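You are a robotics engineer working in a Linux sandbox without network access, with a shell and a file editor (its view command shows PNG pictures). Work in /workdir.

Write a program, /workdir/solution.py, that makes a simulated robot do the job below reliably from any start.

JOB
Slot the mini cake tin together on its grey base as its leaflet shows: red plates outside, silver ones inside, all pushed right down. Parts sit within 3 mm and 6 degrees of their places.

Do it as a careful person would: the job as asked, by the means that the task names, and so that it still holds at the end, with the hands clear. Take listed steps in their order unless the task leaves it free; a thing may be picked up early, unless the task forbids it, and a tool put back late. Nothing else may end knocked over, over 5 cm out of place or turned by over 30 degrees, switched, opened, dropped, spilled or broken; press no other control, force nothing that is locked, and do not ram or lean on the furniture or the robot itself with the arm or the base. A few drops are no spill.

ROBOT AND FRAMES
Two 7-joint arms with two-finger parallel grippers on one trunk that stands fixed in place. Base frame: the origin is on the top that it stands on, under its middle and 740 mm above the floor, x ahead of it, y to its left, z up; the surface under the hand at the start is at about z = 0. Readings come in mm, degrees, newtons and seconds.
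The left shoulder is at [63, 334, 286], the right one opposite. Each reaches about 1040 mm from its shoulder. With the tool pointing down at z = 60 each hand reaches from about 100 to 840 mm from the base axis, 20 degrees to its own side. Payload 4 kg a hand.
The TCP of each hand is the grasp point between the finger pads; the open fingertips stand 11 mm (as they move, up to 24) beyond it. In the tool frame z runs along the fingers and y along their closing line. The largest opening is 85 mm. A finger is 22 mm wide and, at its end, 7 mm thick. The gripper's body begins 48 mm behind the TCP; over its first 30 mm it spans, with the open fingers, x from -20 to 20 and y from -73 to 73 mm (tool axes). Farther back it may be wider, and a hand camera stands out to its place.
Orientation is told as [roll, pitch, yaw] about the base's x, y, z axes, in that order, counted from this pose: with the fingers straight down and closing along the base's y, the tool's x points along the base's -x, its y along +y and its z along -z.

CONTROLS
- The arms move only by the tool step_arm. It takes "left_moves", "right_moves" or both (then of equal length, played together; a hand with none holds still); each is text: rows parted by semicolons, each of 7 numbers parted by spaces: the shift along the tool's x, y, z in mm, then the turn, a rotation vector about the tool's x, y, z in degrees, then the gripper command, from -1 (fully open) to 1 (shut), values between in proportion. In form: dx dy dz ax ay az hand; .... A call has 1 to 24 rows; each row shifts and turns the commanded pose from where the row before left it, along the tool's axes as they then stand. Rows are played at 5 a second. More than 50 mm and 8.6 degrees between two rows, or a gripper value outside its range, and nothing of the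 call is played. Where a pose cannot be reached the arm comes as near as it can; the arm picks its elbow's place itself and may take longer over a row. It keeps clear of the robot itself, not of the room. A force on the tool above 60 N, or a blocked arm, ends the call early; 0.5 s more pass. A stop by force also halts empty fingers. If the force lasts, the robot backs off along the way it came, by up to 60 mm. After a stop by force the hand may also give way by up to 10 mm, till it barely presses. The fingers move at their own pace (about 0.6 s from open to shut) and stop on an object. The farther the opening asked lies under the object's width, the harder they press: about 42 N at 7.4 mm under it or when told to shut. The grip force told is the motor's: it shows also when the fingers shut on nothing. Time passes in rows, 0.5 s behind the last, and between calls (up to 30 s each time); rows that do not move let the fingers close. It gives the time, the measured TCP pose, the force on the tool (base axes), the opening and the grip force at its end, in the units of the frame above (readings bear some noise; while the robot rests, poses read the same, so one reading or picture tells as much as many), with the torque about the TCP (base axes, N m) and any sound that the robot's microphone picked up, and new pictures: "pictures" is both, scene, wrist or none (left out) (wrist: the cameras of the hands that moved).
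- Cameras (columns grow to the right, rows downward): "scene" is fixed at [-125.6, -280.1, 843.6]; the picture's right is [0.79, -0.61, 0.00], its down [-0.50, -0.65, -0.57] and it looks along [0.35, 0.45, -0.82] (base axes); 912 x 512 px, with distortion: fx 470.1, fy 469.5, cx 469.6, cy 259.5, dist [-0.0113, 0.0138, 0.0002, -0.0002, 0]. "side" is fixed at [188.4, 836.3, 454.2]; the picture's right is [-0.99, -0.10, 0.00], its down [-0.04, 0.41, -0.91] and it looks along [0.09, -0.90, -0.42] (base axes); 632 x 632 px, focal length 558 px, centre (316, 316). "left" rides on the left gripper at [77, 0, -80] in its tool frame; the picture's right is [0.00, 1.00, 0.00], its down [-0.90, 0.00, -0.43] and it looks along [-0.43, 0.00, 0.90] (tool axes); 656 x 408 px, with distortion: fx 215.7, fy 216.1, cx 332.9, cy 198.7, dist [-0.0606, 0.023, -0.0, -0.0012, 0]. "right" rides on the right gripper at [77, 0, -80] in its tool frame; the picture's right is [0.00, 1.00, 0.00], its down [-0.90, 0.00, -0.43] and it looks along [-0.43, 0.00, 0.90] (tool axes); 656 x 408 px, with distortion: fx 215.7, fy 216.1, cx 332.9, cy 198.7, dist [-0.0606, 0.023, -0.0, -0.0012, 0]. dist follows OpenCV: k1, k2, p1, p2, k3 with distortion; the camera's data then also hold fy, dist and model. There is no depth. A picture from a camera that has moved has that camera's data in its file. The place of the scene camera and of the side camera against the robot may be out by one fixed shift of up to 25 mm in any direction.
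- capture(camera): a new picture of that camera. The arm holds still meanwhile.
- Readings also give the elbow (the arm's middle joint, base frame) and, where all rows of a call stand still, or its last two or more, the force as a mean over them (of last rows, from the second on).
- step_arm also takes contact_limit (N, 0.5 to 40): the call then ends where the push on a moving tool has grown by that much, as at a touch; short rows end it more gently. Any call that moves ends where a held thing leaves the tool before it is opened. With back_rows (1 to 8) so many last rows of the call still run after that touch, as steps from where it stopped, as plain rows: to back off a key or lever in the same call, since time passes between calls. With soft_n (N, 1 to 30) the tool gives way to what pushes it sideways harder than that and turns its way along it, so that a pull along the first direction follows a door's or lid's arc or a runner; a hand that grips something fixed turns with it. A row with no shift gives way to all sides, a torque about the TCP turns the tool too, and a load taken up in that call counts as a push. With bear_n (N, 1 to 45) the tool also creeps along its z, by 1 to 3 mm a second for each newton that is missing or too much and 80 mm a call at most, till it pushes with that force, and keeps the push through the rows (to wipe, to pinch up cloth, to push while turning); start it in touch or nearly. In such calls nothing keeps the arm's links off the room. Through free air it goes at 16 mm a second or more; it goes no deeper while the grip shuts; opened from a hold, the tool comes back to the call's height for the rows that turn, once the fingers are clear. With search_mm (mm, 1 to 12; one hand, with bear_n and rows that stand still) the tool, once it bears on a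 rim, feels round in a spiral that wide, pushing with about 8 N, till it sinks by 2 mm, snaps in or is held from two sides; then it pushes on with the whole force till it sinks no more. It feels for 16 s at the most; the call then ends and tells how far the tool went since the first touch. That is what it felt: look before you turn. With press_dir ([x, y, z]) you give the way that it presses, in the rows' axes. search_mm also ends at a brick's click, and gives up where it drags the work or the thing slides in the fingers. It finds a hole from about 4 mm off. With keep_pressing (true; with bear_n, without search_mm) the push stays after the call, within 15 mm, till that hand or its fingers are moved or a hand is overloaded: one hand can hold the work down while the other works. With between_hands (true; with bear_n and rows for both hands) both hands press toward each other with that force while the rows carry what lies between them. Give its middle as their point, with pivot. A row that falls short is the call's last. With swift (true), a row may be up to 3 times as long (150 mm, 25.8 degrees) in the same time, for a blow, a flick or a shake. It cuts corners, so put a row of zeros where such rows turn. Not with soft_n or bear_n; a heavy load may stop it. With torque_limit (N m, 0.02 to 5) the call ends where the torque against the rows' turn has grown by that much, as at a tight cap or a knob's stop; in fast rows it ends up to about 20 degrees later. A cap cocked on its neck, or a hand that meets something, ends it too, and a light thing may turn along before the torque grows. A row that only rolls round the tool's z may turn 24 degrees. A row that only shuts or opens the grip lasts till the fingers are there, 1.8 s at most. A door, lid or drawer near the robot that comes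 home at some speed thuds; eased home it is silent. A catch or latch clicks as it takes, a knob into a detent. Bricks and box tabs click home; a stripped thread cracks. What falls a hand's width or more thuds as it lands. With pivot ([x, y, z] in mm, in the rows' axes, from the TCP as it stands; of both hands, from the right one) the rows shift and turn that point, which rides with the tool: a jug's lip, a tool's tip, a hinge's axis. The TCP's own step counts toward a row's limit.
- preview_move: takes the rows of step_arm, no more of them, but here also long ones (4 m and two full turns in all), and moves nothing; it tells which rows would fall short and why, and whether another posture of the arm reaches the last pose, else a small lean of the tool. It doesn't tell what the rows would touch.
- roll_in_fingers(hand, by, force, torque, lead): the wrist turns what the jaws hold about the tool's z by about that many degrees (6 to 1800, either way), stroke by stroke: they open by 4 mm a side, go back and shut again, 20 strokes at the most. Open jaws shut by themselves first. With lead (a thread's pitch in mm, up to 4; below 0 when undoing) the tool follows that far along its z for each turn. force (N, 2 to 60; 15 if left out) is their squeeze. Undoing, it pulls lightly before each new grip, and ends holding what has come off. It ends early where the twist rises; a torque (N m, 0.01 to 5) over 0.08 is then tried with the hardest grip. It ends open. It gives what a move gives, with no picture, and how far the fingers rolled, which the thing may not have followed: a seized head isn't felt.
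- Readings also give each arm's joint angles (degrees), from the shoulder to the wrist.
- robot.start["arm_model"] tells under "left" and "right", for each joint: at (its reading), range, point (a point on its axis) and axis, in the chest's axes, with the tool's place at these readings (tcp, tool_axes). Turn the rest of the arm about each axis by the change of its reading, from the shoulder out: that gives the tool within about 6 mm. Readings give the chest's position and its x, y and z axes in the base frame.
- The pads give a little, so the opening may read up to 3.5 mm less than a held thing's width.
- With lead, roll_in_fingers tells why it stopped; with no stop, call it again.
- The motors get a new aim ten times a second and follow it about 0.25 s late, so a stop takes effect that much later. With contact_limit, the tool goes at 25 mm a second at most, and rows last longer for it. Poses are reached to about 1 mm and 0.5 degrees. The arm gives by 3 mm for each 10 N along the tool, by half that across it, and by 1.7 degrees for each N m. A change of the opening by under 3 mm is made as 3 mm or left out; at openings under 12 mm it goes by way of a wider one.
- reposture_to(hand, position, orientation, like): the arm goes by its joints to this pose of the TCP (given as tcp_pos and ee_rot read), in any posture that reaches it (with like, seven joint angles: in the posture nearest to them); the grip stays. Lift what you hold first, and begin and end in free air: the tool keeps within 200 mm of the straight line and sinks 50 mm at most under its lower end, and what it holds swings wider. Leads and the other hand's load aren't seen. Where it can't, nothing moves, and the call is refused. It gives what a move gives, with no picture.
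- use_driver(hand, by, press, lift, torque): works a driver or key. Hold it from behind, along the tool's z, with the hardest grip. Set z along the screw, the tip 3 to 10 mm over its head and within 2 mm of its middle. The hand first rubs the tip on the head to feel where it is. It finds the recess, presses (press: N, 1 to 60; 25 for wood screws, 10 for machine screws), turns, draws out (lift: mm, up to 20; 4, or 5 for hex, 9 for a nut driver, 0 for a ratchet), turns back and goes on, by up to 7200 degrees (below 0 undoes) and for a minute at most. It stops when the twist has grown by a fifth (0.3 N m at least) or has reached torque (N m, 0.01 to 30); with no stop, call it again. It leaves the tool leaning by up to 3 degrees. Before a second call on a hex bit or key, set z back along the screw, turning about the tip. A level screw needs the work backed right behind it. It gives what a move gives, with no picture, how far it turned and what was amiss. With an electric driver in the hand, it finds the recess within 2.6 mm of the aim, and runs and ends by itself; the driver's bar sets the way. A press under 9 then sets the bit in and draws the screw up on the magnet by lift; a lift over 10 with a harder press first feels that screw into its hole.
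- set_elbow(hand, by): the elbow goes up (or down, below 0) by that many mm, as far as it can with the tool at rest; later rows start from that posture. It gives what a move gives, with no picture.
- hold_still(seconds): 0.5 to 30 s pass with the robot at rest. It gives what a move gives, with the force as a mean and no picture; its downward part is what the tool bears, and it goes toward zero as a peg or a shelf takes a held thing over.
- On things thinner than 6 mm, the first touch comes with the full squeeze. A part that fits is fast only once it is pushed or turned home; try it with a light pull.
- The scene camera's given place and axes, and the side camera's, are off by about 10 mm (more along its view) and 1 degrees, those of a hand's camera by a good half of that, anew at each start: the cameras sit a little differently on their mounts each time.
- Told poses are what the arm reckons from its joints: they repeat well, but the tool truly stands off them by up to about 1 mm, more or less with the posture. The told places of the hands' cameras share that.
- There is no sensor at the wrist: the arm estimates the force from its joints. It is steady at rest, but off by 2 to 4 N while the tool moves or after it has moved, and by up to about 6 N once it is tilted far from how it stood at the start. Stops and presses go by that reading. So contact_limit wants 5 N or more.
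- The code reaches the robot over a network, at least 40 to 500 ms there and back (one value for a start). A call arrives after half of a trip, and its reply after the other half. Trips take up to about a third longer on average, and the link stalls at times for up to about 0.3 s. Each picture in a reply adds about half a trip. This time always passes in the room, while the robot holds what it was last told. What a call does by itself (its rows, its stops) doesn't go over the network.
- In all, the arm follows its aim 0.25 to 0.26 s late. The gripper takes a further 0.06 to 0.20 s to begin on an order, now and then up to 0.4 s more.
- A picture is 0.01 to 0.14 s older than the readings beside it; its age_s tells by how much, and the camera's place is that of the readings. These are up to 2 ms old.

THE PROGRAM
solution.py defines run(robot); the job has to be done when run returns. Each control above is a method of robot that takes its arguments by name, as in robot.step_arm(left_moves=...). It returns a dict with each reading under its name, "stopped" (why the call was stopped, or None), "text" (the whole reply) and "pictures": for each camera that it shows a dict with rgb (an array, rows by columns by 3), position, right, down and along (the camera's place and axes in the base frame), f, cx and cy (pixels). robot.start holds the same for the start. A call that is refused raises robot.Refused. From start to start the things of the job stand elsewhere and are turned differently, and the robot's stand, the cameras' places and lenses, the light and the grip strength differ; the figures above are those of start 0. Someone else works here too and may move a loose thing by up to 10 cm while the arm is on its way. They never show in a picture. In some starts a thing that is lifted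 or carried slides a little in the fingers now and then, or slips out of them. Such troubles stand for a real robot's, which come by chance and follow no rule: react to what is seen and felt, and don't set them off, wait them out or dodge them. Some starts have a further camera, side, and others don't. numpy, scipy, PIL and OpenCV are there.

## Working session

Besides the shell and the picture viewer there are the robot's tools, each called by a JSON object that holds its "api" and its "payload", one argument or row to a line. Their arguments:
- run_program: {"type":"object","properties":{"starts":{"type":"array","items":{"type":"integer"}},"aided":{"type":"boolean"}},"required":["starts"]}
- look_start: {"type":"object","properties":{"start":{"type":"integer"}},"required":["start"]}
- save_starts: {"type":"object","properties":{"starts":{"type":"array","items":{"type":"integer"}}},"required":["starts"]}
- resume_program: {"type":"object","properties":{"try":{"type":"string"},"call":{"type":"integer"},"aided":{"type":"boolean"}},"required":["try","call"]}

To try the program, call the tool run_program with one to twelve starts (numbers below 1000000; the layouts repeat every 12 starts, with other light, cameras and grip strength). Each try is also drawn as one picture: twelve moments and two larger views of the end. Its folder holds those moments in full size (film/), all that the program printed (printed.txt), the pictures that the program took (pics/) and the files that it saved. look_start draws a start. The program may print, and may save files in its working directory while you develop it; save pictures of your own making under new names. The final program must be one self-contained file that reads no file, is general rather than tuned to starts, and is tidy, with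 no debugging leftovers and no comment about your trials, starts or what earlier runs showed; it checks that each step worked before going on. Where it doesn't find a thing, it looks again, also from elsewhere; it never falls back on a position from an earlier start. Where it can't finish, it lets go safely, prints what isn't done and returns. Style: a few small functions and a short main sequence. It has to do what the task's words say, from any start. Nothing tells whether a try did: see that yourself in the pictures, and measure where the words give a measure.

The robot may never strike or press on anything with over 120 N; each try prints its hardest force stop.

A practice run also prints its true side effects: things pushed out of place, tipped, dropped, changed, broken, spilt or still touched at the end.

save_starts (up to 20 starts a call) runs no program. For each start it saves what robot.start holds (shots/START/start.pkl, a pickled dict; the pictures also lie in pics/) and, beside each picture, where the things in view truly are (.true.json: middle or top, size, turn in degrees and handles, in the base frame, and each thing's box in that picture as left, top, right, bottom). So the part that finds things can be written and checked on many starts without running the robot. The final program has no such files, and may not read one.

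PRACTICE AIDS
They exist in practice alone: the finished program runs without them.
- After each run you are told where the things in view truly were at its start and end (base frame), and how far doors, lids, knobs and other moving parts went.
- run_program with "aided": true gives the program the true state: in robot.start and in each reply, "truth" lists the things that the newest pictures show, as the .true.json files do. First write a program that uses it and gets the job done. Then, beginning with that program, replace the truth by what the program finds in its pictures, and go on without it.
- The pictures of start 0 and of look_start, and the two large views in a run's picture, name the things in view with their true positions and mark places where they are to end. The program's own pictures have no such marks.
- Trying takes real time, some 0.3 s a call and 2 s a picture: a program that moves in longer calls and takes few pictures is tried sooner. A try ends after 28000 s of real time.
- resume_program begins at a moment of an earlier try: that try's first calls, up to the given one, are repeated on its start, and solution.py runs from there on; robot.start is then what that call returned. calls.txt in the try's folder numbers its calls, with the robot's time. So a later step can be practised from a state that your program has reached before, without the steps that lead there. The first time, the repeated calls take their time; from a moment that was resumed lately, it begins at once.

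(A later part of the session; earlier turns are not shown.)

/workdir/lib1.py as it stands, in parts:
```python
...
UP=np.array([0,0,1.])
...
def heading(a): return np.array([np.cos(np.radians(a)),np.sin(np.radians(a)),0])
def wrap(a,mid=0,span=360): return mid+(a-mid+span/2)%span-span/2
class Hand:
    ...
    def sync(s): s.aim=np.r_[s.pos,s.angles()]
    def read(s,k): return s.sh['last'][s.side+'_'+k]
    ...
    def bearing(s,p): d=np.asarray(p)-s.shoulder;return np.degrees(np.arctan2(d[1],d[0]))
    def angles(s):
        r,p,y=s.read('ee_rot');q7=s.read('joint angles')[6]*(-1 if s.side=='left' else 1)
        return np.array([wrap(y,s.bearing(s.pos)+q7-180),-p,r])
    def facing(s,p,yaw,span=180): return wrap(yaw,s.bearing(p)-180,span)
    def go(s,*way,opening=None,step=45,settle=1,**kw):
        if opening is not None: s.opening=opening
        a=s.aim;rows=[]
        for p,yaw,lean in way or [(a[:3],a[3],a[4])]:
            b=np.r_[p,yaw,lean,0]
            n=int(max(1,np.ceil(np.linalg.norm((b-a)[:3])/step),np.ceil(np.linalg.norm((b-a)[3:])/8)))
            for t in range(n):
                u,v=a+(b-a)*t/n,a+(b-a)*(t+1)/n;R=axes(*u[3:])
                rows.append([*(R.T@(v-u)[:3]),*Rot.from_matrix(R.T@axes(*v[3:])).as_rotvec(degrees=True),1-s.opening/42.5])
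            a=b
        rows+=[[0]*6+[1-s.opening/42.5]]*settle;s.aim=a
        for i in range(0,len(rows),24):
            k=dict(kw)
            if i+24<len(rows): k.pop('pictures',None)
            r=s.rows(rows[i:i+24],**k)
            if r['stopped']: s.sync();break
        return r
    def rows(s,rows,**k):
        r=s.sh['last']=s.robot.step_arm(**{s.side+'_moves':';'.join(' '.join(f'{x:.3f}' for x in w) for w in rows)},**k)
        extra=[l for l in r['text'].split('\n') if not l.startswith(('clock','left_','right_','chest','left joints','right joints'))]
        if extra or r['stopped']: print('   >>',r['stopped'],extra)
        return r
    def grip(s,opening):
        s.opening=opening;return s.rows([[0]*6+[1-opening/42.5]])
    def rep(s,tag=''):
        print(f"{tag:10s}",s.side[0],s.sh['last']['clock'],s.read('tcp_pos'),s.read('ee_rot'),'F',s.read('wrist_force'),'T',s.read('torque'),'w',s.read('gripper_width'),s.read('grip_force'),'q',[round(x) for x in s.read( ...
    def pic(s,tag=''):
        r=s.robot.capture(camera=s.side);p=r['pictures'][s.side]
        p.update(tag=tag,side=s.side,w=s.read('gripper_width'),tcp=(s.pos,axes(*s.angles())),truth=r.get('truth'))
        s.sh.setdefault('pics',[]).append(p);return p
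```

{"api": "run_program", "payload": {
  "starts": [1,2,3,4,5,6],
  "aided": true
}}

```text
start 1: the program ran to its end; ended at 255 s after 177 calls; force stops 0; side effects: none; picture: runs/005_start1/film.png
truly, at the start (base frame, mm): cake tin base middle [290.0, 12.0, 13.0], turned -86.0 degrees; long tin side middle [290.0, 267.0, 32.0], turned -3.0 degrees; long tin divider middle [292.0, 301.0, 32.0], turned -3.0 degrees; long tin divider middle [286.0, 199.0, 32.0], turned -3.0 degrees; long tin side middle [288.0, 233.0, 32.0], turned -3.0 degrees; short tin side middle [236.0, -225.0, 32.0], turned -2.0 degrees; short tin divider middle [234.0, -293.0, 32.0], turned -2.0 degrees; short tin divider middle [238.0, -191.0, 32.0], turned -2.0 degrees; short tin divider middle [235.0, -259.0, 32.0], turned -2.0 degrees; short tin side middle [239.0, -157.0, 32.0], turned -2.0 degrees; mini cake tin leaflet middle [572.0, 101.0, 133.0], turned -96.0 degrees; long plate rack middle [289.0, 250.0, 12.0], turned -3.0 degrees; pusher middle [320.0, -395.0, 42.0], turned -90.0 degrees; pusher middle [321.0, -466.0, 42.0], turned -90.0 degrees; pusher block middle [320.0, -430.0, 16.0], turned -90.0 degrees; short plate rack middle [236.0, -225.0, 12.0], turned -2.0 degrees
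truly, at the end (base frame, mm): cake tin base middle [290.0, 12.0, 13.0], turned -86.0 degrees; long tin side middle [216.0, 7.0, 28.0], turned -86.0 degrees; long tin divider middle [265.0, 10.0, 28.0], turned -86.0 degrees; long tin divider middle [315.0, 14.0, 28.0], turned -86.0 degrees; long tin side middle [365.0, 17.0, 28.0], turned -86.0 degrees; short tin side middle [298.0, -88.0, 28.0], turned 4.0 degrees; short tin divider middle [290.0, 12.0, 28.0], turned 4.0 degrees; short tin divider middle [286.0, 62.0, 28.0], turned 4.0 degrees; short tin divider middle [294.0, -38.0, 28.0], turned 4.0 degrees; short tin side middle [283.0, 112.0, 28.0], turned 4.0 degrees; pusher middle [320.0, -395.0, 42.0], turned -90.0 degrees; pusher middle [321.0, -466.0, 42.0], turned -90.0 degrees; long plate rack middle [289.0, 250.0, 12.0], turned -3.0 degrees; push pop tube middle [230.0, -385.0, 33.0], turned -90.0 degrees; short plate rack middle [236.0, -225.0, 12.0], turned -2.0 degrees; pusher block middle [320.0, -430.0, 16.0], turned -90.0 degrees
01 -1.167e+02] -0.1 0 20.0 0.0
== long tin side 75 [288. 233.  58.] -182.99999999999997 118.1
   held lifted [ -0.5  -0.2 -26.8] -0.2 0 2.0 31.1
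!! held over [ -0.1  -0.3 -30.7] -0.2 0 2.0 30.6
!! held hover [  0.1   0.7 -30.6] -0.2 0 2.0 31.1
in         l 134.3 [365.8, 17.0, 58.6] [0.1, -15.0, 94.2] F [-1.7, 2.3, 11.1] T [-0.32, -0.29, -0.01] w 2.0 31.1 q [-104, -52, -132, 93, -29, 61, 64]
   held after [   0.4    1.  -116.8] -0.2 0 20.0 0.1
== short tin divider 0 [ 234. -293.   58.] -182.0 142.8
   held lifted [ -0.4  -0.3 -27.8] 0.2 0 2.0 30.1
!! held over [  0.2   0.3 -33.7] 0.1 1 2.0 30.5
!! held hover [ -0.4  -0.3 -33.5] 0.1 1 2.0 30.4
in         r 160.0 [290.2, 12.0, 61.3] [0.2, -14.8, -176.1] F [-2.0, -0.6, 7.8] T [-0.14, -0.3, 0.04] w 2.0 30.5 q [-98, -56, -118, 100, -55, 75, 4]
   held after [   0.3   -0.7 -118.5] 0.0 0 20.0 0.0
== short tin divider -50 [ 235. -259.   58.] -182.0 165.4
!! held lifted [  0.   -0.6 -28.3] -0.1 0 2.0 30.4
!! held over [  0.3  -0.6 -31.8] 0.0 1 2.0 30.5
!! held hover [ -0.5  -0.5 -32.4] 0.0 1 2.0 30.6
in         r 182.0 [293.1, -38.2, 60.2] [-0.1, -14.8, -176.1] F [-1.4, -0.1, 6.4] T [-0.06, -0.31, 0.21] w 2.0 30.5 q [-103, -51, -121, 108, -52, 69, 10]
   held after [  -1.     0.2 -119. ] 0.1 0 20.0 0.0
== short tin divider 50 [ 238. -191.   58.] -182.0 187.4
!! held lifted [ -0.3   0.2 -28.6] -0.1 0 2.0 30.8
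   held over [  0.    0.  -27.7] 0.0 0 2.0 30.0
!! held hover [  0.1   0.3 -28.3] 0.0 0 2.0 30.6
in         r 203.9 [286.1, 61.9, 56.2] [0.1, -15.0, -176.0] F [-0.3, 0.3, 4.3] T [-0.07, 0.28, -0.05] w 2.0 30.8 q [-98, -57, -122, 93, -55, 77, -4]
   held after [   0.2   -0.6 -119.2] 0.0 0 20.0 0.0
== short tin side -100 [ 236. -225.   58.] -182.0 209.8
!! held lifted [ -1.1  -0.2 -28.4] 0.1 0 2.0 30.4
!! held over [ -0.4   0.4 -28.5] -0.2 0 2.0 31.0
!! held hover [ -0.6   0.  -28.2] -0.2 0 2.0 30.8
in         r 226.1 [296.8, -88.5, 56.4] [-0.2, -15.0, -175.8] F [-2.1, -0.1, 4.1] T [-0.12, -0.2, 0.07] w 2.0 30.5 q [-108, -49, -123, 113, -50, 65, 17]
   held after [  -0.9   -0.  -118.8] -0.2 0 20.0 0.0
== short tin side 100 [ 239. -157.   58.] -182.0 231.4
!! held lifted [ -0.2  -0.1 -29.2] 0.1 0 2.0 30.4
!! held over [  0.5  -0.7 -28.7] -0.2 0 2.0 31.1
!! held hover [  0.5  -0.8 -28.4] -0.2 0 2.0 30.9
in         r 248.1 [282.9, 111.7, 56.2] [-0.4, -15.1, -175.8] F [-1.1, -0.3, 3.0] T [0.02, -0.12, 0.02] w 2.0 30.8 q [-98, -59, -125, 85, -55, 79, -11]
   held after [-3.000e-01 -1.000e-01 -1.189e+02] 0.0 0 20.0 0.0

start 2: the program ran to its end; ended at 198 s after 117 calls; force stops 0; side effects: none; picture: runs/005_start2/film.png
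truly, at the start (base frame, mm): cake tin base middle [345.0, 74.0, 13.0], turned 75.0 degrees; long tin side middle [337.0, 326.0, 32.0], turned 0.0 degrees; long tin divider middle [337.0, 360.0, 32.0], turned 0.0 degrees; long tin divider middle [337.0, 258.0, 32.0], turned 0.0 degrees; long tin side middle [337.0, 292.0, 32.0], turned 0.0 degrees; short tin side middle [247.0, -193.0, 32.0], turned -5.0 degrees; short tin divider middle [241.0, -261.0, 32.0], turned -5.0 degrees; short tin divider middle [250.0, -159.0, 32.0], turned -5.0 degrees; short tin divider middle [244.0, -227.0, 32.0], turned -5.0 degrees; short tin side middle [253.0, -125.0, 32.0], turned -5.0 degrees; long plate rack middle [337.0, 309.0, 12.0], turned 0.0 degrees; mini cake tin leaflet middle [602.0, 155.0, 133.0], turned -90.0 degrees; short plate rack middle [247.0, -193.0, 12.0], turned -5.0 degrees; pusher middle [320.0, -345.0, 42.0], turned -90.0 degrees; pusher block middle [320.0, -380.0, 16.0], turned -90.0 degrees; pusher middle [321.0, -416.0, 42.0], turned -90.0 degrees
truly, at the end (base frame, mm): cake tin base middle [345.0, 74.0, 13.0], turned 75.0 degrees; long tin side middle [418.0, 55.0, 28.0], turned -105.0 degrees; long tin divider middle [370.0, 68.0, 28.0], turned -105.0 degrees; long tin divider middle [322.0, 81.0, 28.0], turned -105.0 degrees; long tin side middle [273.0, 94.0, 28.0], turned -105.0 degrees; short tin side middle [247.0, -193.0, 32.0], turned -5.0 degrees; short tin divider middle [346.0, 75.0, 28.0], turned -15.0 degrees; short tin divider middle [250.0, -159.0, 32.0], turned -5.0 degrees; short tin divider middle [244.0, -227.0, 32.0], turned -5.0 degrees; short tin side middle [253.0, -125.0, 32.0], turned -5.0 degrees; short plate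 rack middle [247.0, -193.0, 12.0], turned -5.0 degrees; push pop tube middle [230.0, -335.0, 33.0], turned -90.0 degrees; pusher middle [320.0, -345.0, 42.0], turned -90.0 degrees; pusher block middle [320.0, -380.0, 16.0], turned -90.0 degrees; pusher middle [321.0, -416.0, 42.0], turned -90.0 degrees; push pop tube middle [230.0, -420.0, 33.0], turned -90.0 degrees
== long tin divider -25 [337. 360.  58.] -180.00000000000003 51.6
   held lifted [ -0.8  -0.3 -27.7] -0.3 0 2.0 33.3
   held over [ -0.2  -0.1 -27.4] -0.3 0 2.0 33.2
   held hover [ -0.1  -0.8 -27.6] -0.3 0 2.0 33.1
in         l 70.7 [369.3, 67.7, 55.7] [0.1, -14.9, 75.3] F [-0.8, 1.0, 8.5] T [0.08, 0.16, 0.17] w 2.0 32.7 q [23, 48, -42, 105, 48, 60, 14]
   held after [  -0.9   -0.5 -117.7] -0.3 0 20.0 0.1
== long tin divider 25 [337. 258.  58.] -179.99999999999997 78.7
   held lifted [  0.1  -0.6 -27.9] -0.3 0 2.0 32.8
   held over [ -0.1  -0.8 -27.4] 0.5 0 2.0 32.5
   held hover [  0.4  -0.9 -27.9] -0.1 0 2.0 33.0
in         l 98.1 [321.2, 80.5, 55.8] [0.1, -15.0, 75.1] F [-2.3, 1.1, 11.0] T [0.15, -0.1, 0.3] w 2.0 33.3 q [26, 44, -42, 112, 48, 56, 8]
   held after [  -0.2    0.  -117.8] -0.1 0 20.0 0.1
== long tin side -75 [337. 326.  58.] -180.00000000000003 105.9
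   held lifted [ -1.   -0.3 -27.9] -0.1 0 2.0 33.3
!! held over [ -0.6  -0.6 -34. ] 0.5 1 2.0 32.7
!! held hover [ -0.8  -0.7 -34. ] 0.5 1 2.0 32.9
in         l 125.0 [417.7, 55.3, 62.0] [0.0, -14.8, 75.4] F [-1.8, 1.9, 8.1] T [0.09, -0.03, 0.05] w 2.0 32.9 q [21, 50, -42, 96, 49, 64, 20]
   held after [  -1.    0. -118.] -0.4 0 20.0 0.0
== long tin side 75 [337. 292.  58.] -180.0 132.5
!! held lifted [ -0.9  -0.7 -28. ] -0.4 0 2.0 32.9
   held over [  0.2  -0.6 -27.3] 0.4 0 2.0 32.8
!! held hover [ -1.1  -0.6 -28.1] 0.4 0 2.0 32.6
in         l 151.9 [272.6, 92.9, 55.6] [-0.1, -15.6, 75.4] F [-1.3, 2.4, 10.0] T [0.11, 0.0, 0.17] w 2.0 33.3 q [29, 42, -43, 119, 48, 53, -1]
   held after [   0.6    0.2 -117.7] -0.3 0 20.0 0.1
== short tin divider 0 [ 241. -261.   58.] -185.0 162.1
   held lifted [ -0.5   0.4 -28.1] 0.1 0 2.0 32.0
!! held over [ -0.4  -1.1 -28.7] -0.1 0 2.0 32.5
   held hover [ -0.8  -0.3 -27.5] -0.1 0 2.0 32.6
in         r 181.2 [345.6, 73.7, 56.2] [-0.1, -15.1, 165.0] F [-0.5, -1.2, 9.1] T [-0.17, 0.15, -0.04] w 2.0 32.5 q [31, 50, -26, 88, 7, 52, -70]
   held after [   0.2   -0.8 -118. ] -0.1 0 20.0 0.0
== short tin divider -50 [ 244. -227.   58.] -185.0 187.6
   >> stopped in row 5 (right hand): the held thing left the tool; the commanded pose is now the measured one ['stopped in row 5 (right hand): the held thing left the tool; the commanded pose is now the measured one']
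!! held lifted [ -0.6   0.2 -83.4] -0.2 0 0.0 28.4
!! LOST

start 3: the program ran to its end; ended at 222 s after 177 calls; force stops 0; side effects: none; picture: runs/005_start3/film.png
truly, at the start (base frame, mm): cake tin base middle [318.0, 40.0, 13.0], turned 177.0 degrees; long tin side middle [340.0, 271.0, 32.0], turned -4.0 degrees; long tin divider middle [343.0, 305.0, 32.0], turned -4.0 degrees; long tin divider middle [336.0, 203.0, 32.0], turned -4.0 degrees; long tin side middle [338.0, 237.0, 32.0], turned -4.0 degrees; short tin side middle [383.0, -189.0, 32.0], turned -8.0 degrees; short tin divider middle [373.0, -257.0, 32.0], turned -8.0 degrees; short tin divider middle [388.0, -156.0, 32.0], turned -8.0 degrees; short tin divider middle [378.0, -223.0, 32.0], turned -8.0 degrees; short tin side middle [393.0, -122.0, 32.0], turned -8.0 degrees; short plate rack middle [383.0, -189.0, 12.0], turned -8.0 degrees; mini cake tin leaflet middle [608.0, 30.0, 133.0], turned -89.0 degrees; pusher middle [320.0, -345.0, 42.0], turned -90.0 degrees; long plate rack middle [339.0, 254.0, 12.0], turned -4.0 degrees; pusher middle [321.0, -416.0, 42.0], turned -90.0 degrees; pusher block middle [320.0, -380.0, 16.0], turned -90.0 degrees
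truly, at the end (base frame, mm): cake tin base middle [318.0, 40.0, 13.0], turned 177.0 degrees; long tin side middle [322.0, 115.0, 28.0], turned -3.0 degrees; long tin divider middle [320.0, 65.0, 28.0], turned -3.0 degrees; long tin divider middle [317.0, 15.0, 28.0], turned -3.0 degrees; long tin side middle [314.0, -35.0, 28.0], turned -3.0 degrees; short tin side middle [218.0, 45.0, 28.0], turned 87.0 degrees; short tin divider middle [319.0, 40.0, 28.0], turned 87.0 degrees; short tin divider middle [369.0, 37.0, 28.0], turned 87.0 degrees; short tin divider middle [269.0, 43.0, 28.0], turned 87.0 degrees; short tin side middle [418.0, 35.0, 28.0], turned 87.0 degrees; pusher middle [320.0, -345.0, 42.0], turned -90.0 degrees; pusher middle [321.0, -416.0, 42.0], turned -90.0 degrees; push pop tube middle [230.0, -335.0, 33.0], turned -90.0 degrees; pusher block middle [320.0, -380.0, 16.0], turned -90.0 degrees; long plate rack middle [339.0, 254.0, 12.0], turned -4.0 degrees; short plate rack middle [383.0, -190.0, 12.0], turned -8.0 degrees
held after [  -1.4   -0.6 -118. ] 0.1 0 19.9 0.1
== long tin side 75 [338. 237.  58.] -183.99999999999997 95.8
!! held lifted [ -0.2   0.4 -32.1] 0.1 0 2.0 32.8
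!! held over [ -0.4   0.2 -31.9] 0.1 0 2.0 33.5
!! held hover [ -0.    0.7 -32. ] 0.1 0 2.0 32.7
in         l 108.7 [314.2, -34.9, 60.3] [-0.1, -14.9, 176.9] F [-0.8, 3.1, 6.6] T [0.05, -0.37, 0.27] w 2.0 32.8 q [-100, -60, -116, 94, -57, 80, 2]
   held after [-1.000e-01 -3.000e-01 -1.185e+02] 0.1 0 19.9 0.0
== short tin divider 0 [ 373. -257.   58.] -188.0 115.6
   held lifted [ -0.4  -0.1 -27.4] 0.0 0 2.0 32.0
   held over [ -0.8  -0.2 -26.5] 0.3 0 2.0 32.1
   held hover [ -0.6   0.7 -27. ] 0.4 0 2.0 32.7
in         r 130.5 [318.8, 39.7, 54.7] [0.1, -15.1, -93.0] F [-2.0, 0.9, 5.1] T [-0.23, -0.11, -0.14] w 2.0 32.8 q [36, 55, -44, 89, 42, 70, -5]
   held after [  -0.7    0.6 -118.2] 0.0 0 19.9 0.1
== short tin divider -50 [ 378. -223.   58.] -188.0 136.6
   held lifted [ -0.2   0.1 -28.1] 0.3 0 2.0 32.5
   held over [ -0.1   0.2 -27.7] 0.3 0 2.0 32.4
   held hover [ -0.5  -0.3 -28.1] -0.2 0 2.0 32.2
in         r 151.9 [268.8, 42.3, 55.8] [0.0, -15.0, -92.9] F [-2.8, 0.4, 5.9] T [0.04, -0.2, -0.02] w 2.0 32.4 q [39, 53, -44, 93, 41, 67, -11]
   held after [  -0.8    0.9 -117.8] -0.1 0 19.9 0.1
== short tin divider 50 [ 388. -156.   58.] -188.0 158.0
   held lifted [ -0.1   0.5 -28.1] 0.1 0 2.0 32.7
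!! held over [  0.1  -0.3 -34.3] -0.1 2 2.0 32.5
!! held hover [  0.2  -0.4 -34. ] -0.1 2 2.0 31.9
in         r 173.3 [368.7, 37.2, 62.4] [0.0, -14.6, -93.0] F [-0.9, 0.2, 8.2] T [-0.01, -0.05, -0.05] w 2.0 32.4 q [32, 56, -43, 83, 42, 72, 1]
   held after [  -0.9    0.9 -118.1] 0.1 0 19.9 0.0
== short tin side -100 [ 383. -190.   58.] -188.0 179.2
!! held lifted [  0.2  -0.3 -30.3] 0.1 0 2.0 32.2
!! held over [  0.1   0.5 -30.8] -0.2 1 2.0 32.5
!! held hover [  0.2  -0.1 -30.2] -0.1 1 2.0 32.2
in         r 194.0 [217.6, 45.4, 58.5] [0.0, -15.1, -92.9] F [-0.2, -0.6, 9.2] T [-0.08, 0.11, -0.1] w 2.0 32.5 q [43, 52, -46, 97, 40, 66, -18]
   held after [ 1.000e-01 -4.000e-01 -1.185e+02] -0.1 0 19.9 0.1
== short tin side 100 [ 393. -123.   58.] -188.0 200.6
!! held lifted [  0.5   0.6 -28.3] -0.1 0 2.0 32.5
   held over [  0.5   0.1 -27.7] 0.0 0 2.0 32.3
   held hover [  0.9  -0.6 -27.5] 0.1 0 2.0 32.8
in         r 215.5 [418.7, 35.5, 55.6] [0.0, -15.1, -93.1] F [-2.7, 0.3, 5.9] T [0.04, -0.1, -0.16] w 2.0 32.1 q [30, 60, -43, 76, 44, 76, 7]
   held after [ 1.000e-01  1.000e-01 -1.184e+02] 0.1 0 19.9 0.0

start 4: the program ran to its end; ended at 53 s after 31 calls; force stops 0; side effects: none; picture: runs/005_start4/film.png
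truly, at the start (base frame, mm): cake tin base middle [292.0, 91.0, 13.0], turned 154.0 degrees; long tin side middle [303.0, 375.0, 32.0], turned 4.0 degrees; long tin divider middle [301.0, 409.0, 32.0], turned 4.0 degrees; long tin divider middle [308.0, 307.0, 32.0], turned 4.0 degrees; long tin side middle [305.0, 341.0, 32.0], turned 4.0 degrees; short tin side middle [372.0, -152.0, 32.0], turned -6.0 degrees; short tin divider middle [365.0, -220.0, 32.0], turned -6.0 degrees; short tin divider middle [375.0, -118.0, 32.0], turned -6.0 degrees; short tin divider middle [369.0, -186.0, 32.0], turned -6.0 degrees; short tin side middle [378.0, -85.0, 32.0], turned -6.0 degrees; mini cake tin leaflet middle [602.0, 64.0, 133.0], turned -91.0 degrees; short plate rack middle [372.0, -152.0, 12.0], turned -6.0 degrees; long plate rack middle [304.0, 358.0, 12.0], turned 4.0 degrees; pusher middle [320.0, -345.0, 42.0], turned -90.0 degrees; pusher middle [321.0, -416.0, 42.0], turned -90.0 degrees; pusher block middle [320.0, -380.0, 16.0], turned -90.0 degrees
truly, at the end (base frame, mm): cake tin base middle [292.0, 91.0, 13.0], turned 154.0 degrees; long tin side middle [303.0, 375.0, 32.0], turned 4.0 degrees; long tin divider middle [301.0, 409.0, 32.0], turned 4.0 degrees; long tin divider middle [308.0, 307.0, 32.0], turned 4.0 degrees; long tin side middle [305.0, 341.0, 32.0], turned 4.0 degrees; short tin side middle [372.0, -152.0, 32.0], turned -6.0 degrees; short tin divider middle [365.0, -220.0, 32.0], turned -6.0 degrees; short tin divider middle [375.0, -118.0, 32.0], turned -6.0 degrees; short tin divider middle [369.0, -186.0, 32.0], turned -6.0 degrees; short tin side middle [378.0, -85.0, 32.0], turned -6.0 degrees; pusher middle [320.0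, -345.0, 42.0], turned -90.0 degrees; long plate rack middle [304.0, 358.0, 12.0], turned 4.0 degrees; pusher middle [321.0, -416.0, 42.0], turned -90.0 degrees; push pop tube middle [230.0, -335.0, 33.0], turned -90.0 degrees; pusher block middle [320.0, -380.0, 16.0], turned -90.0 degrees; push pop tube middle [230.0, -420.0, 33.0], turned -90.0 degrees
   >> None ['left hand out of reach, approached as far as the arm can: row 9 (row 9: joint 1 at its end (1 is at the shoulder); short by 4.0 mm and 5.0 degrees)']
== long tin divider -25 [301. 409.  58.] -175.99999999999997 44.9
!! held lifted [161.2  28.1 -97.7] 27.7 0 0.0 31.5
!! LOST

start 5: the program ran to its end; ended at 88 s after 48 calls; force stops 0; side effects: none; picture: runs/005_start5/film.png
truly, at the start (base frame, mm): cake tin base middle [252.0, 24.0, 13.0], turned -76.0 degrees; long tin side middle [253.0, 322.0, 32.0], turned 4.0 degrees; long tin divider middle [251.0, 356.0, 32.0], turned 4.0 degrees; long tin divider middle [257.0, 254.0, 32.0], turned 4.0 degrees; long tin side middle [255.0, 288.0, 32.0], turned 4.0 degrees; short tin side middle [316.0, -233.0, 32.0], turned 9.0 degrees; short tin divider middle [327.0, -300.0, 32.0], turned 9.0 degrees; short tin divider middle [311.0, -199.0, 32.0], turned 9.0 degrees; short tin divider middle [322.0, -266.0, 32.0], turned 9.0 degrees; short tin side middle [305.0, -166.0, 32.0], turned 9.0 degrees; mini cake tin leaflet middle [515.0, 54.0, 133.0], turned -88.0 degrees; short plate rack middle [316.0, -233.0, 12.0], turned 9.0 degrees; long plate rack middle [254.0, 305.0, 12.0], turned 4.0 degrees; pusher middle [270.0, -395.0, 42.0], turned -90.0 degrees; pusher middle [271.0, -466.0, 42.0], turned -90.0 degrees;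 pusher block middle [270.0, -430.0, 16.0], turned -90.0 degrees
truly, at the end (base frame, mm): cake tin base middle [252.0, 24.0, 13.0], turned -76.0 degrees; long tin side middle [252.0, 322.0, 32.0], turned 4.0 degrees; long tin divider middle [234.0, 19.0, 46.0], turned -76.0 degrees; long tin divider middle [257.0, 254.0, 32.0], turned 4.0 degrees; long tin side middle [255.0, 288.0, 32.0], turned 4.0 degrees; short tin side middle [316.0, -233.0, 32.0], turned 9.0 degrees; short tin divider middle [327.0, -300.0, 32.0], turned 9.0 degrees; short tin divider middle [311.0, -199.0, 32.0], turned 9.0 degrees; short tin divider middle [322.0, -266.0, 32.0], turned 9.0 degrees; short tin side middle [305.0, -166.0, 32.0], turned 9.0 degrees; long plate rack middle [254.0, 305.0, 12.0], turned 4.0 degrees; pusher middle [270.0, -395.0, 42.0], turned -90.0 degrees; short plate rack middle [316.0, -233.0, 12.0], turned 9.0 degrees; pusher middle [271.0, -466.0, 42.0], turned -90.0 degrees; pusher block middle [270.0, -430.0, 16.0], turned -90.0 degrees; push pop tube middle [180.0, -385.0, 33.0], turned -90.0 degrees
   >> None ['left hand out of reach, approached as far as the arm can: row 4 (row 4: joint 4 at its end (1 is at the shoulder); short by 8.0 mm and 0.0 degrees)']
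== long tin divider -25 [251. 356.  58.] -175.99999999999997 52.4
!! held lifted [  7.9  -0.8 -31.5] 0.2 0 2.0 38.2
!! held over [  7.6  -0.6 -34. ] 0.4 0 2.0 38.2
!! held hover [  7.4   0.4 -33.6] 0.3 0 2.0 38.2
   >> stopped in row 4 (left hand): the force on the tool changed by as much as was asked; the commanded pose now lies on the row's line, as far along as the tool got ["stopped in row 4 (left hand): the force on the tool changed by as much as was asked; the commanded pose now lies on the row's line, as far along as the tool got"]
in         l 71.1 [235.4, 11.4, 79.8] [0.2, -15.1, 103.7] F [-1.3, 1.2, 0.9] T [-0.13, -0.23, 0.11] w 2.0 37.9 q [-86, -47, -127, 105, -32, 62, 49]
   held after [  7.1  -6.5 -97.9] -0.1 0 20.0 0.0
   >> None ['left hand out of reach, approached as far as the arm can: row 11 (row 11: joint 4 at its end (1 is at the shoulder); short by 18.0 mm and 5.0 degrees)']
== long tin divider 25 [257. 254.  58.] -176.0 77.4
   >> stopped in row 2 (left hand): the force on the tool changed by as much as was asked; the commanded pose now lies on the row's line, as far along as the tool got ["stopped in row 2 (left hand): the force on the tool changed by as much as was asked; the commanded pose now lies on the row's line, as far along as the tool got"]
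!! held lifted [  -0.6    0.7 -105.6] 0.0 0 0.0 35.2
!! LOST

start 6: the program ran to its end; ended at 52 s after 31 calls; force stops 0; side effects: none; picture: runs/005_start6/film.png
truly, at the start (base frame, mm): cake tin base middle [302.0, 70.0, 13.0], turned -173.0 degrees; long tin side middle [347.0, 329.0, 32.0], turned -13.0 degrees; long tin divider middle [354.0, 362.0, 32.0], turned -13.0 degrees; long tin divider middle [331.0, 263.0, 32.0], turned -13.0 degrees; long tin side middle [339.0, 296.0, 32.0], turned -13.0 degrees; short tin side middle [381.0, -188.0, 32.0], turned -39.0 degrees; short tin divider middle [339.0, -241.0, 32.0], turned -39.0 degrees; short tin divider middle [403.0, -161.0, 32.0], turned -39.0 degrees; short tin divider middle [360.0, -214.0, 32.0], turned -39.0 degrees; short tin side middle [424.0, -135.0, 32.0], turned -39.0 degrees; long plate rack middle [343.0, 313.0, 12.0], turned -13.0 degrees; mini cake tin leaflet middle [610.0, 97.0, 133.0], turned -89.0 degrees; short plate rack middle [381.0, -188.0, 12.0], turned -39.0 degrees; pusher middle [320.0, -345.0, 42.0], turned -90.0 degrees; push pop tube middle [230.0, -335.0, 33.0], turned -90.0 degrees; pusher middle [321.0, -416.0, 42.0], turned -90.0 degrees
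truly, at the end (base frame, mm): cake tin base middle [302.0, 70.0, 13.0], turned -173.0 degrees; long tin side middle [347.0, 329.0, 32.0], turned -13.0 degrees; long tin divider middle [354.0, 362.0, 32.0], turned -13.0 degrees; long tin divider middle [331.0, 263.0, 32.0], turned -13.0 degrees; long tin side middle [339.0, 296.0, 32.0], turned -13.0 degrees; short tin side middle [381.0, -188.0, 32.0], turned -39.0 degrees; short tin divider middle [339.0, -241.0, 32.0], turned -39.0 degrees; short tin divider middle [403.0, -161.0, 32.0], turned -39.0 degrees; short tin divider middle [360.0, -214.0, 32.0], turned -39.0 degrees; short tin side middle [424.0, -135.0, 32.0], turned -39.0 degrees; long plate rack middle [343.0, 313.0, 12.0], turned -13.0 degrees; pusher middle [320.0, -345.0, 42.0], turned -90.0 degrees; pusher middle [321.0, -416.0, 42.0], turned -90.0 degrees; push pop tube middle [230.0, -335.0, 33.0], turned -90.0 degrees; pusher block middle [320.0, -380.0, 16.0], turned -90.0 degrees; short plate rack middle [381.0, -188.0, 12.0], turned -39.0 degrees
   >> None ['left hand out of reach, approached as far as the arm can: row 6 (row 6: joint 1 at its end (1 is at the shoulder); short by 5.0 mm and 4.0 degrees)']
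== long tin divider -25 [354. 362.  58.] -193.0 43.3
!! MOVED above 44.6 mini cake tin leaflet [610.0, 97.0, 133.0] -89.0 -> [640.0, 88.0, 133.0] -94.0
   >> stopped in row 1 (left hand): the force on the tool changed by as much as was asked; the commanded pose now lies on the row's line, as far along as the tool got ["stopped in row 1 (left hand): the force on the tool changed by as much as was asked; the commanded pose now lies on the row's line, as far along as the tool got"]
!! held lifted [   0.9    0.7 -107.7] 0.3 0 0.0 31.4
!! LOST
```

```bash
cd /workdir; for s in 1 2 3; do echo "--- $s"; grep -E 'MOVED|>>|plate moved' runs/005_start$s/printed.txt | cut -c1-160; grep -E 'held (lifted|over|hover)' runs/005_start$s/printed.txt | sed -E 's/.*held (\w+) \[ *([^]]*)\] \S+ (\S+).*/\2 \3/' | awk '{printf "%s/%s ", $3,$4; if(NR%3==0) printf "| "} END{print ""}'; done
python3 - <<'E'
import pickle,numpy as np
np.set_printoptions(precision=1,suppress=True)
for s in (2,6):
  P=pickle.load(open(f'runs/005_start{s}/ex.pkl','rb'))
  for p in P[:17]: print(s,p['tag'],p['side'],p['tcp'][0],[t['centre'] for t in p['truth'] if 'tin leaflet' in t['name']])
E
```

```text
--- 1
-27./0 -27./0 -26.9/0 | -26.9/0 -26.2/0 -32.8/0 | -26.4/0 -26.7/0 -26.9/0 | -26.8/0 -30.7/0 -30.6/0 | -27.8/0 -33.7/1 -33.5/1 | -28.3/0 -31.8/1 -32.4/1 | -28.6/0 -27.7/0 -28.3/0 | -28.4/0 -28.5/0 -28.2/0 | -29.2/0 -28.7/0 -28.4/0 | 
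--- 2
   >> stopped in row 5 (right hand): the held thing left the tool; the commanded pose is now the measured one ['stopped in row 5 (right hand): the held thing le
-27.7/0 -27.4/0 -27.6/0 | -27.9/0 -27.4/0 -27.9/0 | -27.9/0 -34./1 -34./1 | -28./0 -27.3/0 -28.1/0 | -28.1/0 -28.7/0 -27.5/0 | -83.4/0 
--- 3
-26.4/0 -26.6/0 -26./0 | -27.1/0 -27.8/0 -27.4/0 | -27.7/0 -27.7/0 -27.4/0 | -32.1/0 -31.9/0 -32./0 | -27.4/0 -26.5/0 -27./0 | -28.1/0 -27.7/0 -28.1/0 | -28.1/0 -34.3/2 -34./2 | -30.3/0 -30.8/1 -30.2/1 | -28.3/0 -27.7/0 -27.5/0 | 
2 s0 left [330.1 329.8 280.2] [[602.0, 155.0, 133.0]]
2 s1 left [329.9 330.4 241.1] [[602.0, 155.0, 133.0]]
2 s0 right [ 330.  -290.2  279.9] []
2 s1 right [ 330.3 -290.   241.2] []
2 cal right [305.  103.5 170.3] [[602.0, 155.0, 133.0]]
2 cal right [317.8  33.1 110.5] [[602.0, 155.0, 133.0]]
2 cal right [387.3  46.1 140.7] [[602.0, 155.0, 133.0]]
2 cal left [379.  110.7 171. ] [[602.0, 155.0, 133.0]]
2 cal left [308.7 107.8 111.9] []
2 cal left [312.3  37.2 141.5] []
2 rack left [287.1 308.4 152. ] []
2 above left [336.9 360.6 109.1] []
2 lifted left [337.2 359.7 139.7] []
2 over left [369.9  67.2 135.4] [[602.0, 155.0, 133.0]]
2 hover left [369.3  67.3  86.6] [[602.0, 155.0, 133.0]]
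2 observer right [ 330.1 -289.8  241.8] [[602.0, 155.0, 133.0]]
2 after left [369.7  68.  145.7] [[602.0, 155.0, 133.0]]
6 s0 left [329.7 330.  279.6] [[610.0, 97.0, 133.0]]
6 s1 left [329.8 330.  240.7] [[610.0, 97.0, 133.0]]
6 s0 right [ 329.8 -290.3  279.7] []
6 s1 right [ 330.  -290.3  240.5] []
6 cal right [259.3  96.  170.7] [[610.0, 97.0, 133.0]]
6 cal right [276.9  26.5 110.4] [[610.0, 97.0, 133.0]]
6 cal right [345.2  44.5 140.9] [[610.0, 97.0, 133.0]]
6 cal left [338.4 103.  170.7] []
6 cal left [267.9 107.  111.1] []
6 cal left [266.8  76.  125.1] []
6 rack left [503.2 243.5 133.8] [[610.0, 97.0, 133.0]]
6 above left [569.5 223.6  93.3] [[640.0, 88.0, 133.0]]
6 lifted left [355.  362.5 139.7] []
6 lost right [ 329.6 -289.8  241.6] []
```

View /workdir/runs/005_start6/film.png

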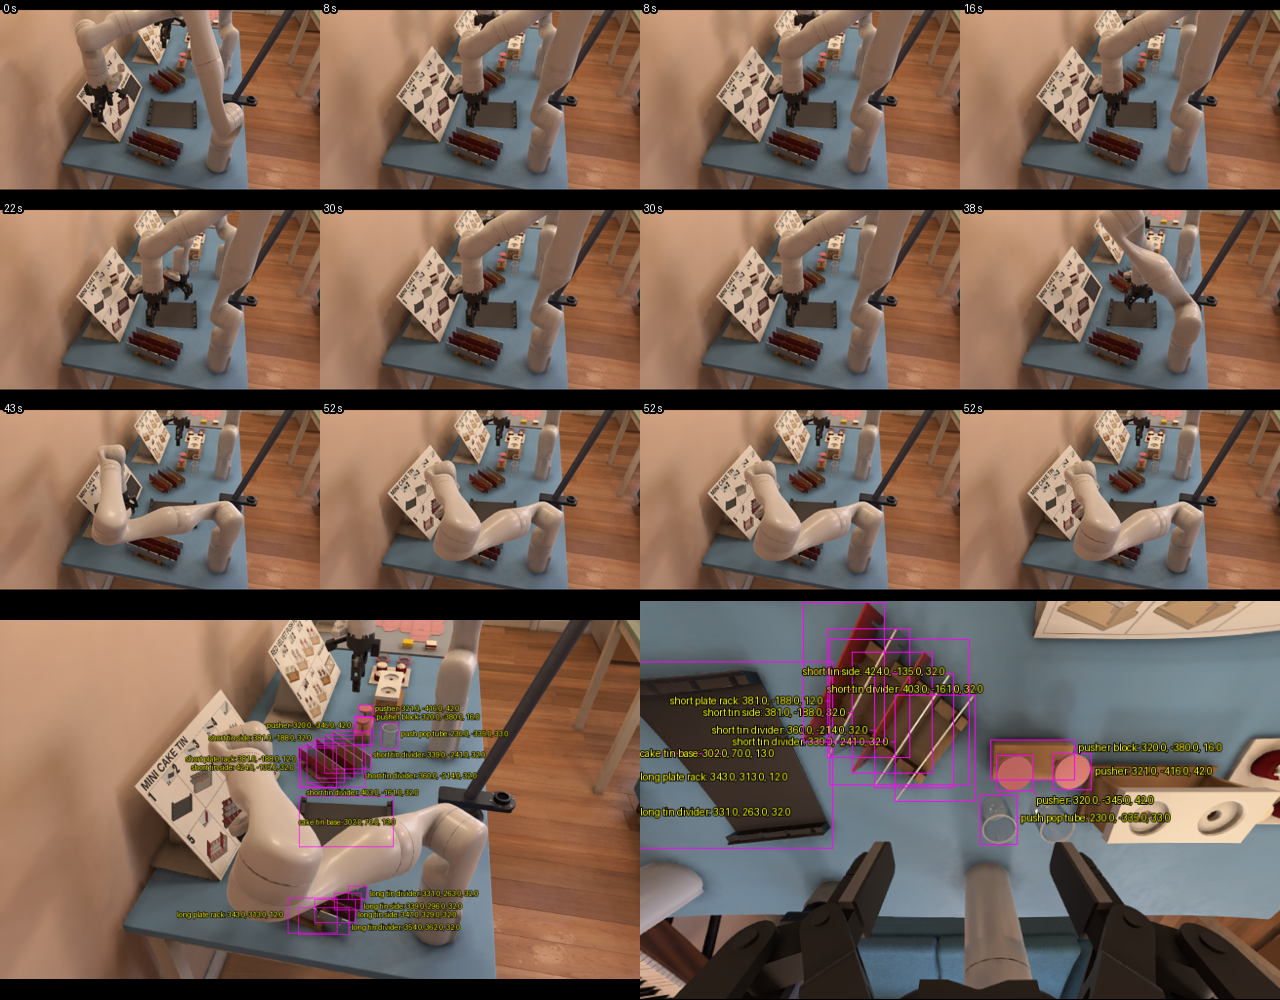

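```bash
cd /workdir; python3 - <<'E'
s=open('lib1.py').read()
s=s.replace("""            if r['stopped']: s.sync();break
""","""            if r['stopped'] or 'out of reach' in r['text']: s.sync();return r
        if 'contact_limit' not in kw: s.aim=s.aim+.5*(np.r_[s.pos,s.angles()]-s.aim)
""")
s=s.replace("""        if extra or r['stopped']: print('   >>',r['stopped'],extra)""","""        if extra or r['stopped']: print('   >>',str(extra)[:110])
        s.sh.setdefault('log',[]).append((s.side,'rows',rows,s.read('joint angles'),s.pos,s.angles()))""")
s=s.replace("""    def grip(s""","""    def swing(s,p,yaw,lean):
        b=s.bearing(p);k=-1 if s.side=='left' else 1
        r=s.sh['last']=s.robot.reposture_to(hand=s.side,position=[float(x) for x in p],orientation=[0,-lean,float(wrap(yaw))],like=[k*b,25,0,110,0,60,k*(180+yaw-b)])
        s.aim=np.r_[p,yaw,lean,0]
        s.sh.setdefault('log',[]).append((s.side,'swing',s.aim,s.read('joint angles'),s.pos,s.angles()))
        if r['stopped']: print('   >> swing',r['stopped']);s.sync()
    def grip(s""")
open('lib1.py','w').write(s)
E
cat > solution.py <<'E'
import sys; sys.path.insert(0,'/workdir')
from lib1 import *
LEAN=15
def run(robot):
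    sh={'last':robot.start};L=Hand(robot,'left',sh);R=Hand(robot,'right',sh)
    known={};notes=[]
    def note(*a): notes.append(' '.join(str(x) for x in a));print('!!',*a)
    def look(h,tag):
        T=h.pic(tag)['truth']
        for t in T:
            if 'tin' in t['name'] and 'side' not in t['name'] and 'divider' not in t['name'] or 'rack' in t['name']:
                o=known.get(t['name'])
                if o and (np.linalg.norm(np.array(o['centre'])-t['centre'])>1.5 or abs(o['yaw']-t['yaw'])>1): note('MOVED',tag,sh['last']['clock'],t['name'],o['centre'],o['yaw'],'->',t['centre'],t['yaw'])
                known[t['name']]=t
        return T
    park={'left':np.array([370,310,220.]),'right':np.array([370,-270,220.])}
    try:
      for h in (L,R):
        h.go((park[h.side]+50*UP,h.aim[3],0))
        h.swing(park[h.side],-180,0);look(h,'s1')
      for h in (R,L):
        b=known['cake tin base'];c=np.array([*b['centre'][:2],0])
        mid=h.bearing(c)-180
        for dy,z in ((-90,190),(0,120),(90,150)):
            y=mid+dy;h.swing(c+z*UP+30*heading(y),y,0);look(h,'cal')
        h.swing(park[h.side],-180,0)
      for name,slots in (('long tin divider',(-25,25)),('long tin side',(-75,75)),('short tin divider',(0,-50,50)),('short tin side',(-100,100))):
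            h,o=(L,R) if name.startswith('long') else (R,L)
            todo=list(slots)
            while todo:
                off=todo[0]
                rk=known['long plate rack' if h is L else 'short plate rack'];g=np.array([*rk['centre'][:2],160.]);yaw=h.facing(g,rk['yaw'])
                h.swing(g-35*heading(yaw),yaw,8)
                def choose(T):
                    c=[t for t in T if t['name']==name and 31<t['centre'][2]<34 and t['tilt']<10]
                    c=max(c,key=lambda t:np.hypot(*(np.array(t['centre'])-known['cake tin base']['centre'])[:2]))
                    yaw=h.facing(c['centre'],c['yaw'])
                    return np.array(c['centre'])+24*UP-3*heading(yaw),yaw
                g,yaw=choose(look(h,'rack'))
                print('==',name,off,g,yaw,sh['last']['clock'])
                for _ in range(3):
                    h.go((g+50*UP,yaw,LEAN),opening=24);g2,yaw=choose(look(h,'above'))
                    d=np.linalg.norm(g2-g);g=g2
                    if d<2: break
                    note('plate moved',d)
                h.go((g,yaw,LEAN),contact_limit=10)
                h.grip(0)
                r=h.go((g+25*UP,yaw,LEAN),(g+80*UP,yaw,LEAN),step=15)
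                prev=[0]
                def held(tag):
                    T=look(h,tag)
                    m=min([t for t in T if t['name']==name],key=lambda t:np.linalg.norm(t['centre']-h.pos))
                    a=h.angles()[0];d=np.array(m['centre'])-h.pos;d=np.array([d@heading(a),d@heading(a+90),d[2]])-[3,0,-24]
                    if abs(np.linalg.norm(d)-prev[0])>2.2 and tag!='after': note('slide',name,off,tag,np.round(d,1),m['tilt']);prev[0]=np.linalg.norm(d)
                    return d
                def lost(tag):
                    if h.read('gripper_width')>1: return 0
                    z=h.pos;t=sh['last']['clock'];robot.hold_still(seconds=1);T=look(h,'lost')+look(o,'lost')+robot.capture(camera='scene')['truth']
                    m=min([t for t in T if t['name']==name],key=lambda t:np.linalg.norm(t['centre']-h.pos))
                    note('LOST',name,off,tag,t,z,'from',np.round(g),'now',m['centre'],m['yaw'],m['tilt'],m['size'])
                    return 1 if m['tilt']<10 and 31<m['centre'][2]<34 else 2
                k=lost('lift')
                if k==2: return
                if k: h.go((g+90*UP,yaw,LEAN),opening=85);continue
                d=held('lifted')
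                def target():
                    base=known['cake tin base']
                    py=base['yaw']+(0 if h is L else 90)
                    t=np.array([*base['centre'][:2],52.])+off*heading(py+90);yaw=h.facing(t,py)
                    return t-3*heading(yaw),yaw
                t,yaw=target()
                h.go((t+84*UP,yaw,LEAN))
                if lost('carry'): return
                d=held('over')
                t,yaw=target();t=t-d[0]*heading(yaw)*(abs(d[0])>1.6)
                z0=32 if h is L else 58
                h.go((t+(z0-d[2])*UP,yaw,LEAN))
                if lost('hover'): return
                d=held('hover')
                r=h.go((t+(-d[2]-6)*UP,yaw,LEAN),contact_limit=15,step=10);h.rep('in')
                if lost('insert'): return
                h.grip(20)
                h.go((t+90*UP,yaw,LEAN),opening=20);held('after');todo.pop(0)
                h.go(opening=85,settle=0)
            if name=='long tin side': L.swing(park['left'],-180,0)
      R.swing(park['right'],-180,0);note('done')
    finally:
        pickle.dump(sh['pics'],open('ex.pkl','wb'));pickle.dump((sh['log'],robot.start['arm_model']),open('log.pkl','wb'))
        print('.'*2500)
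        print('\n'.join(notes))
E
sed -i "s/print('.'\*2500)/print(' \\\\n'*1300)/" solution.py; tail -3 solution.py
```

```text
        pickle.dump(sh['pics'],open('ex.pkl','wb'));pickle.dump((sh['log'],robot.start['arm_model']),open('log.pkl','wb'))
        print(' \n'*1300)
        print('\n'.join(notes))
```

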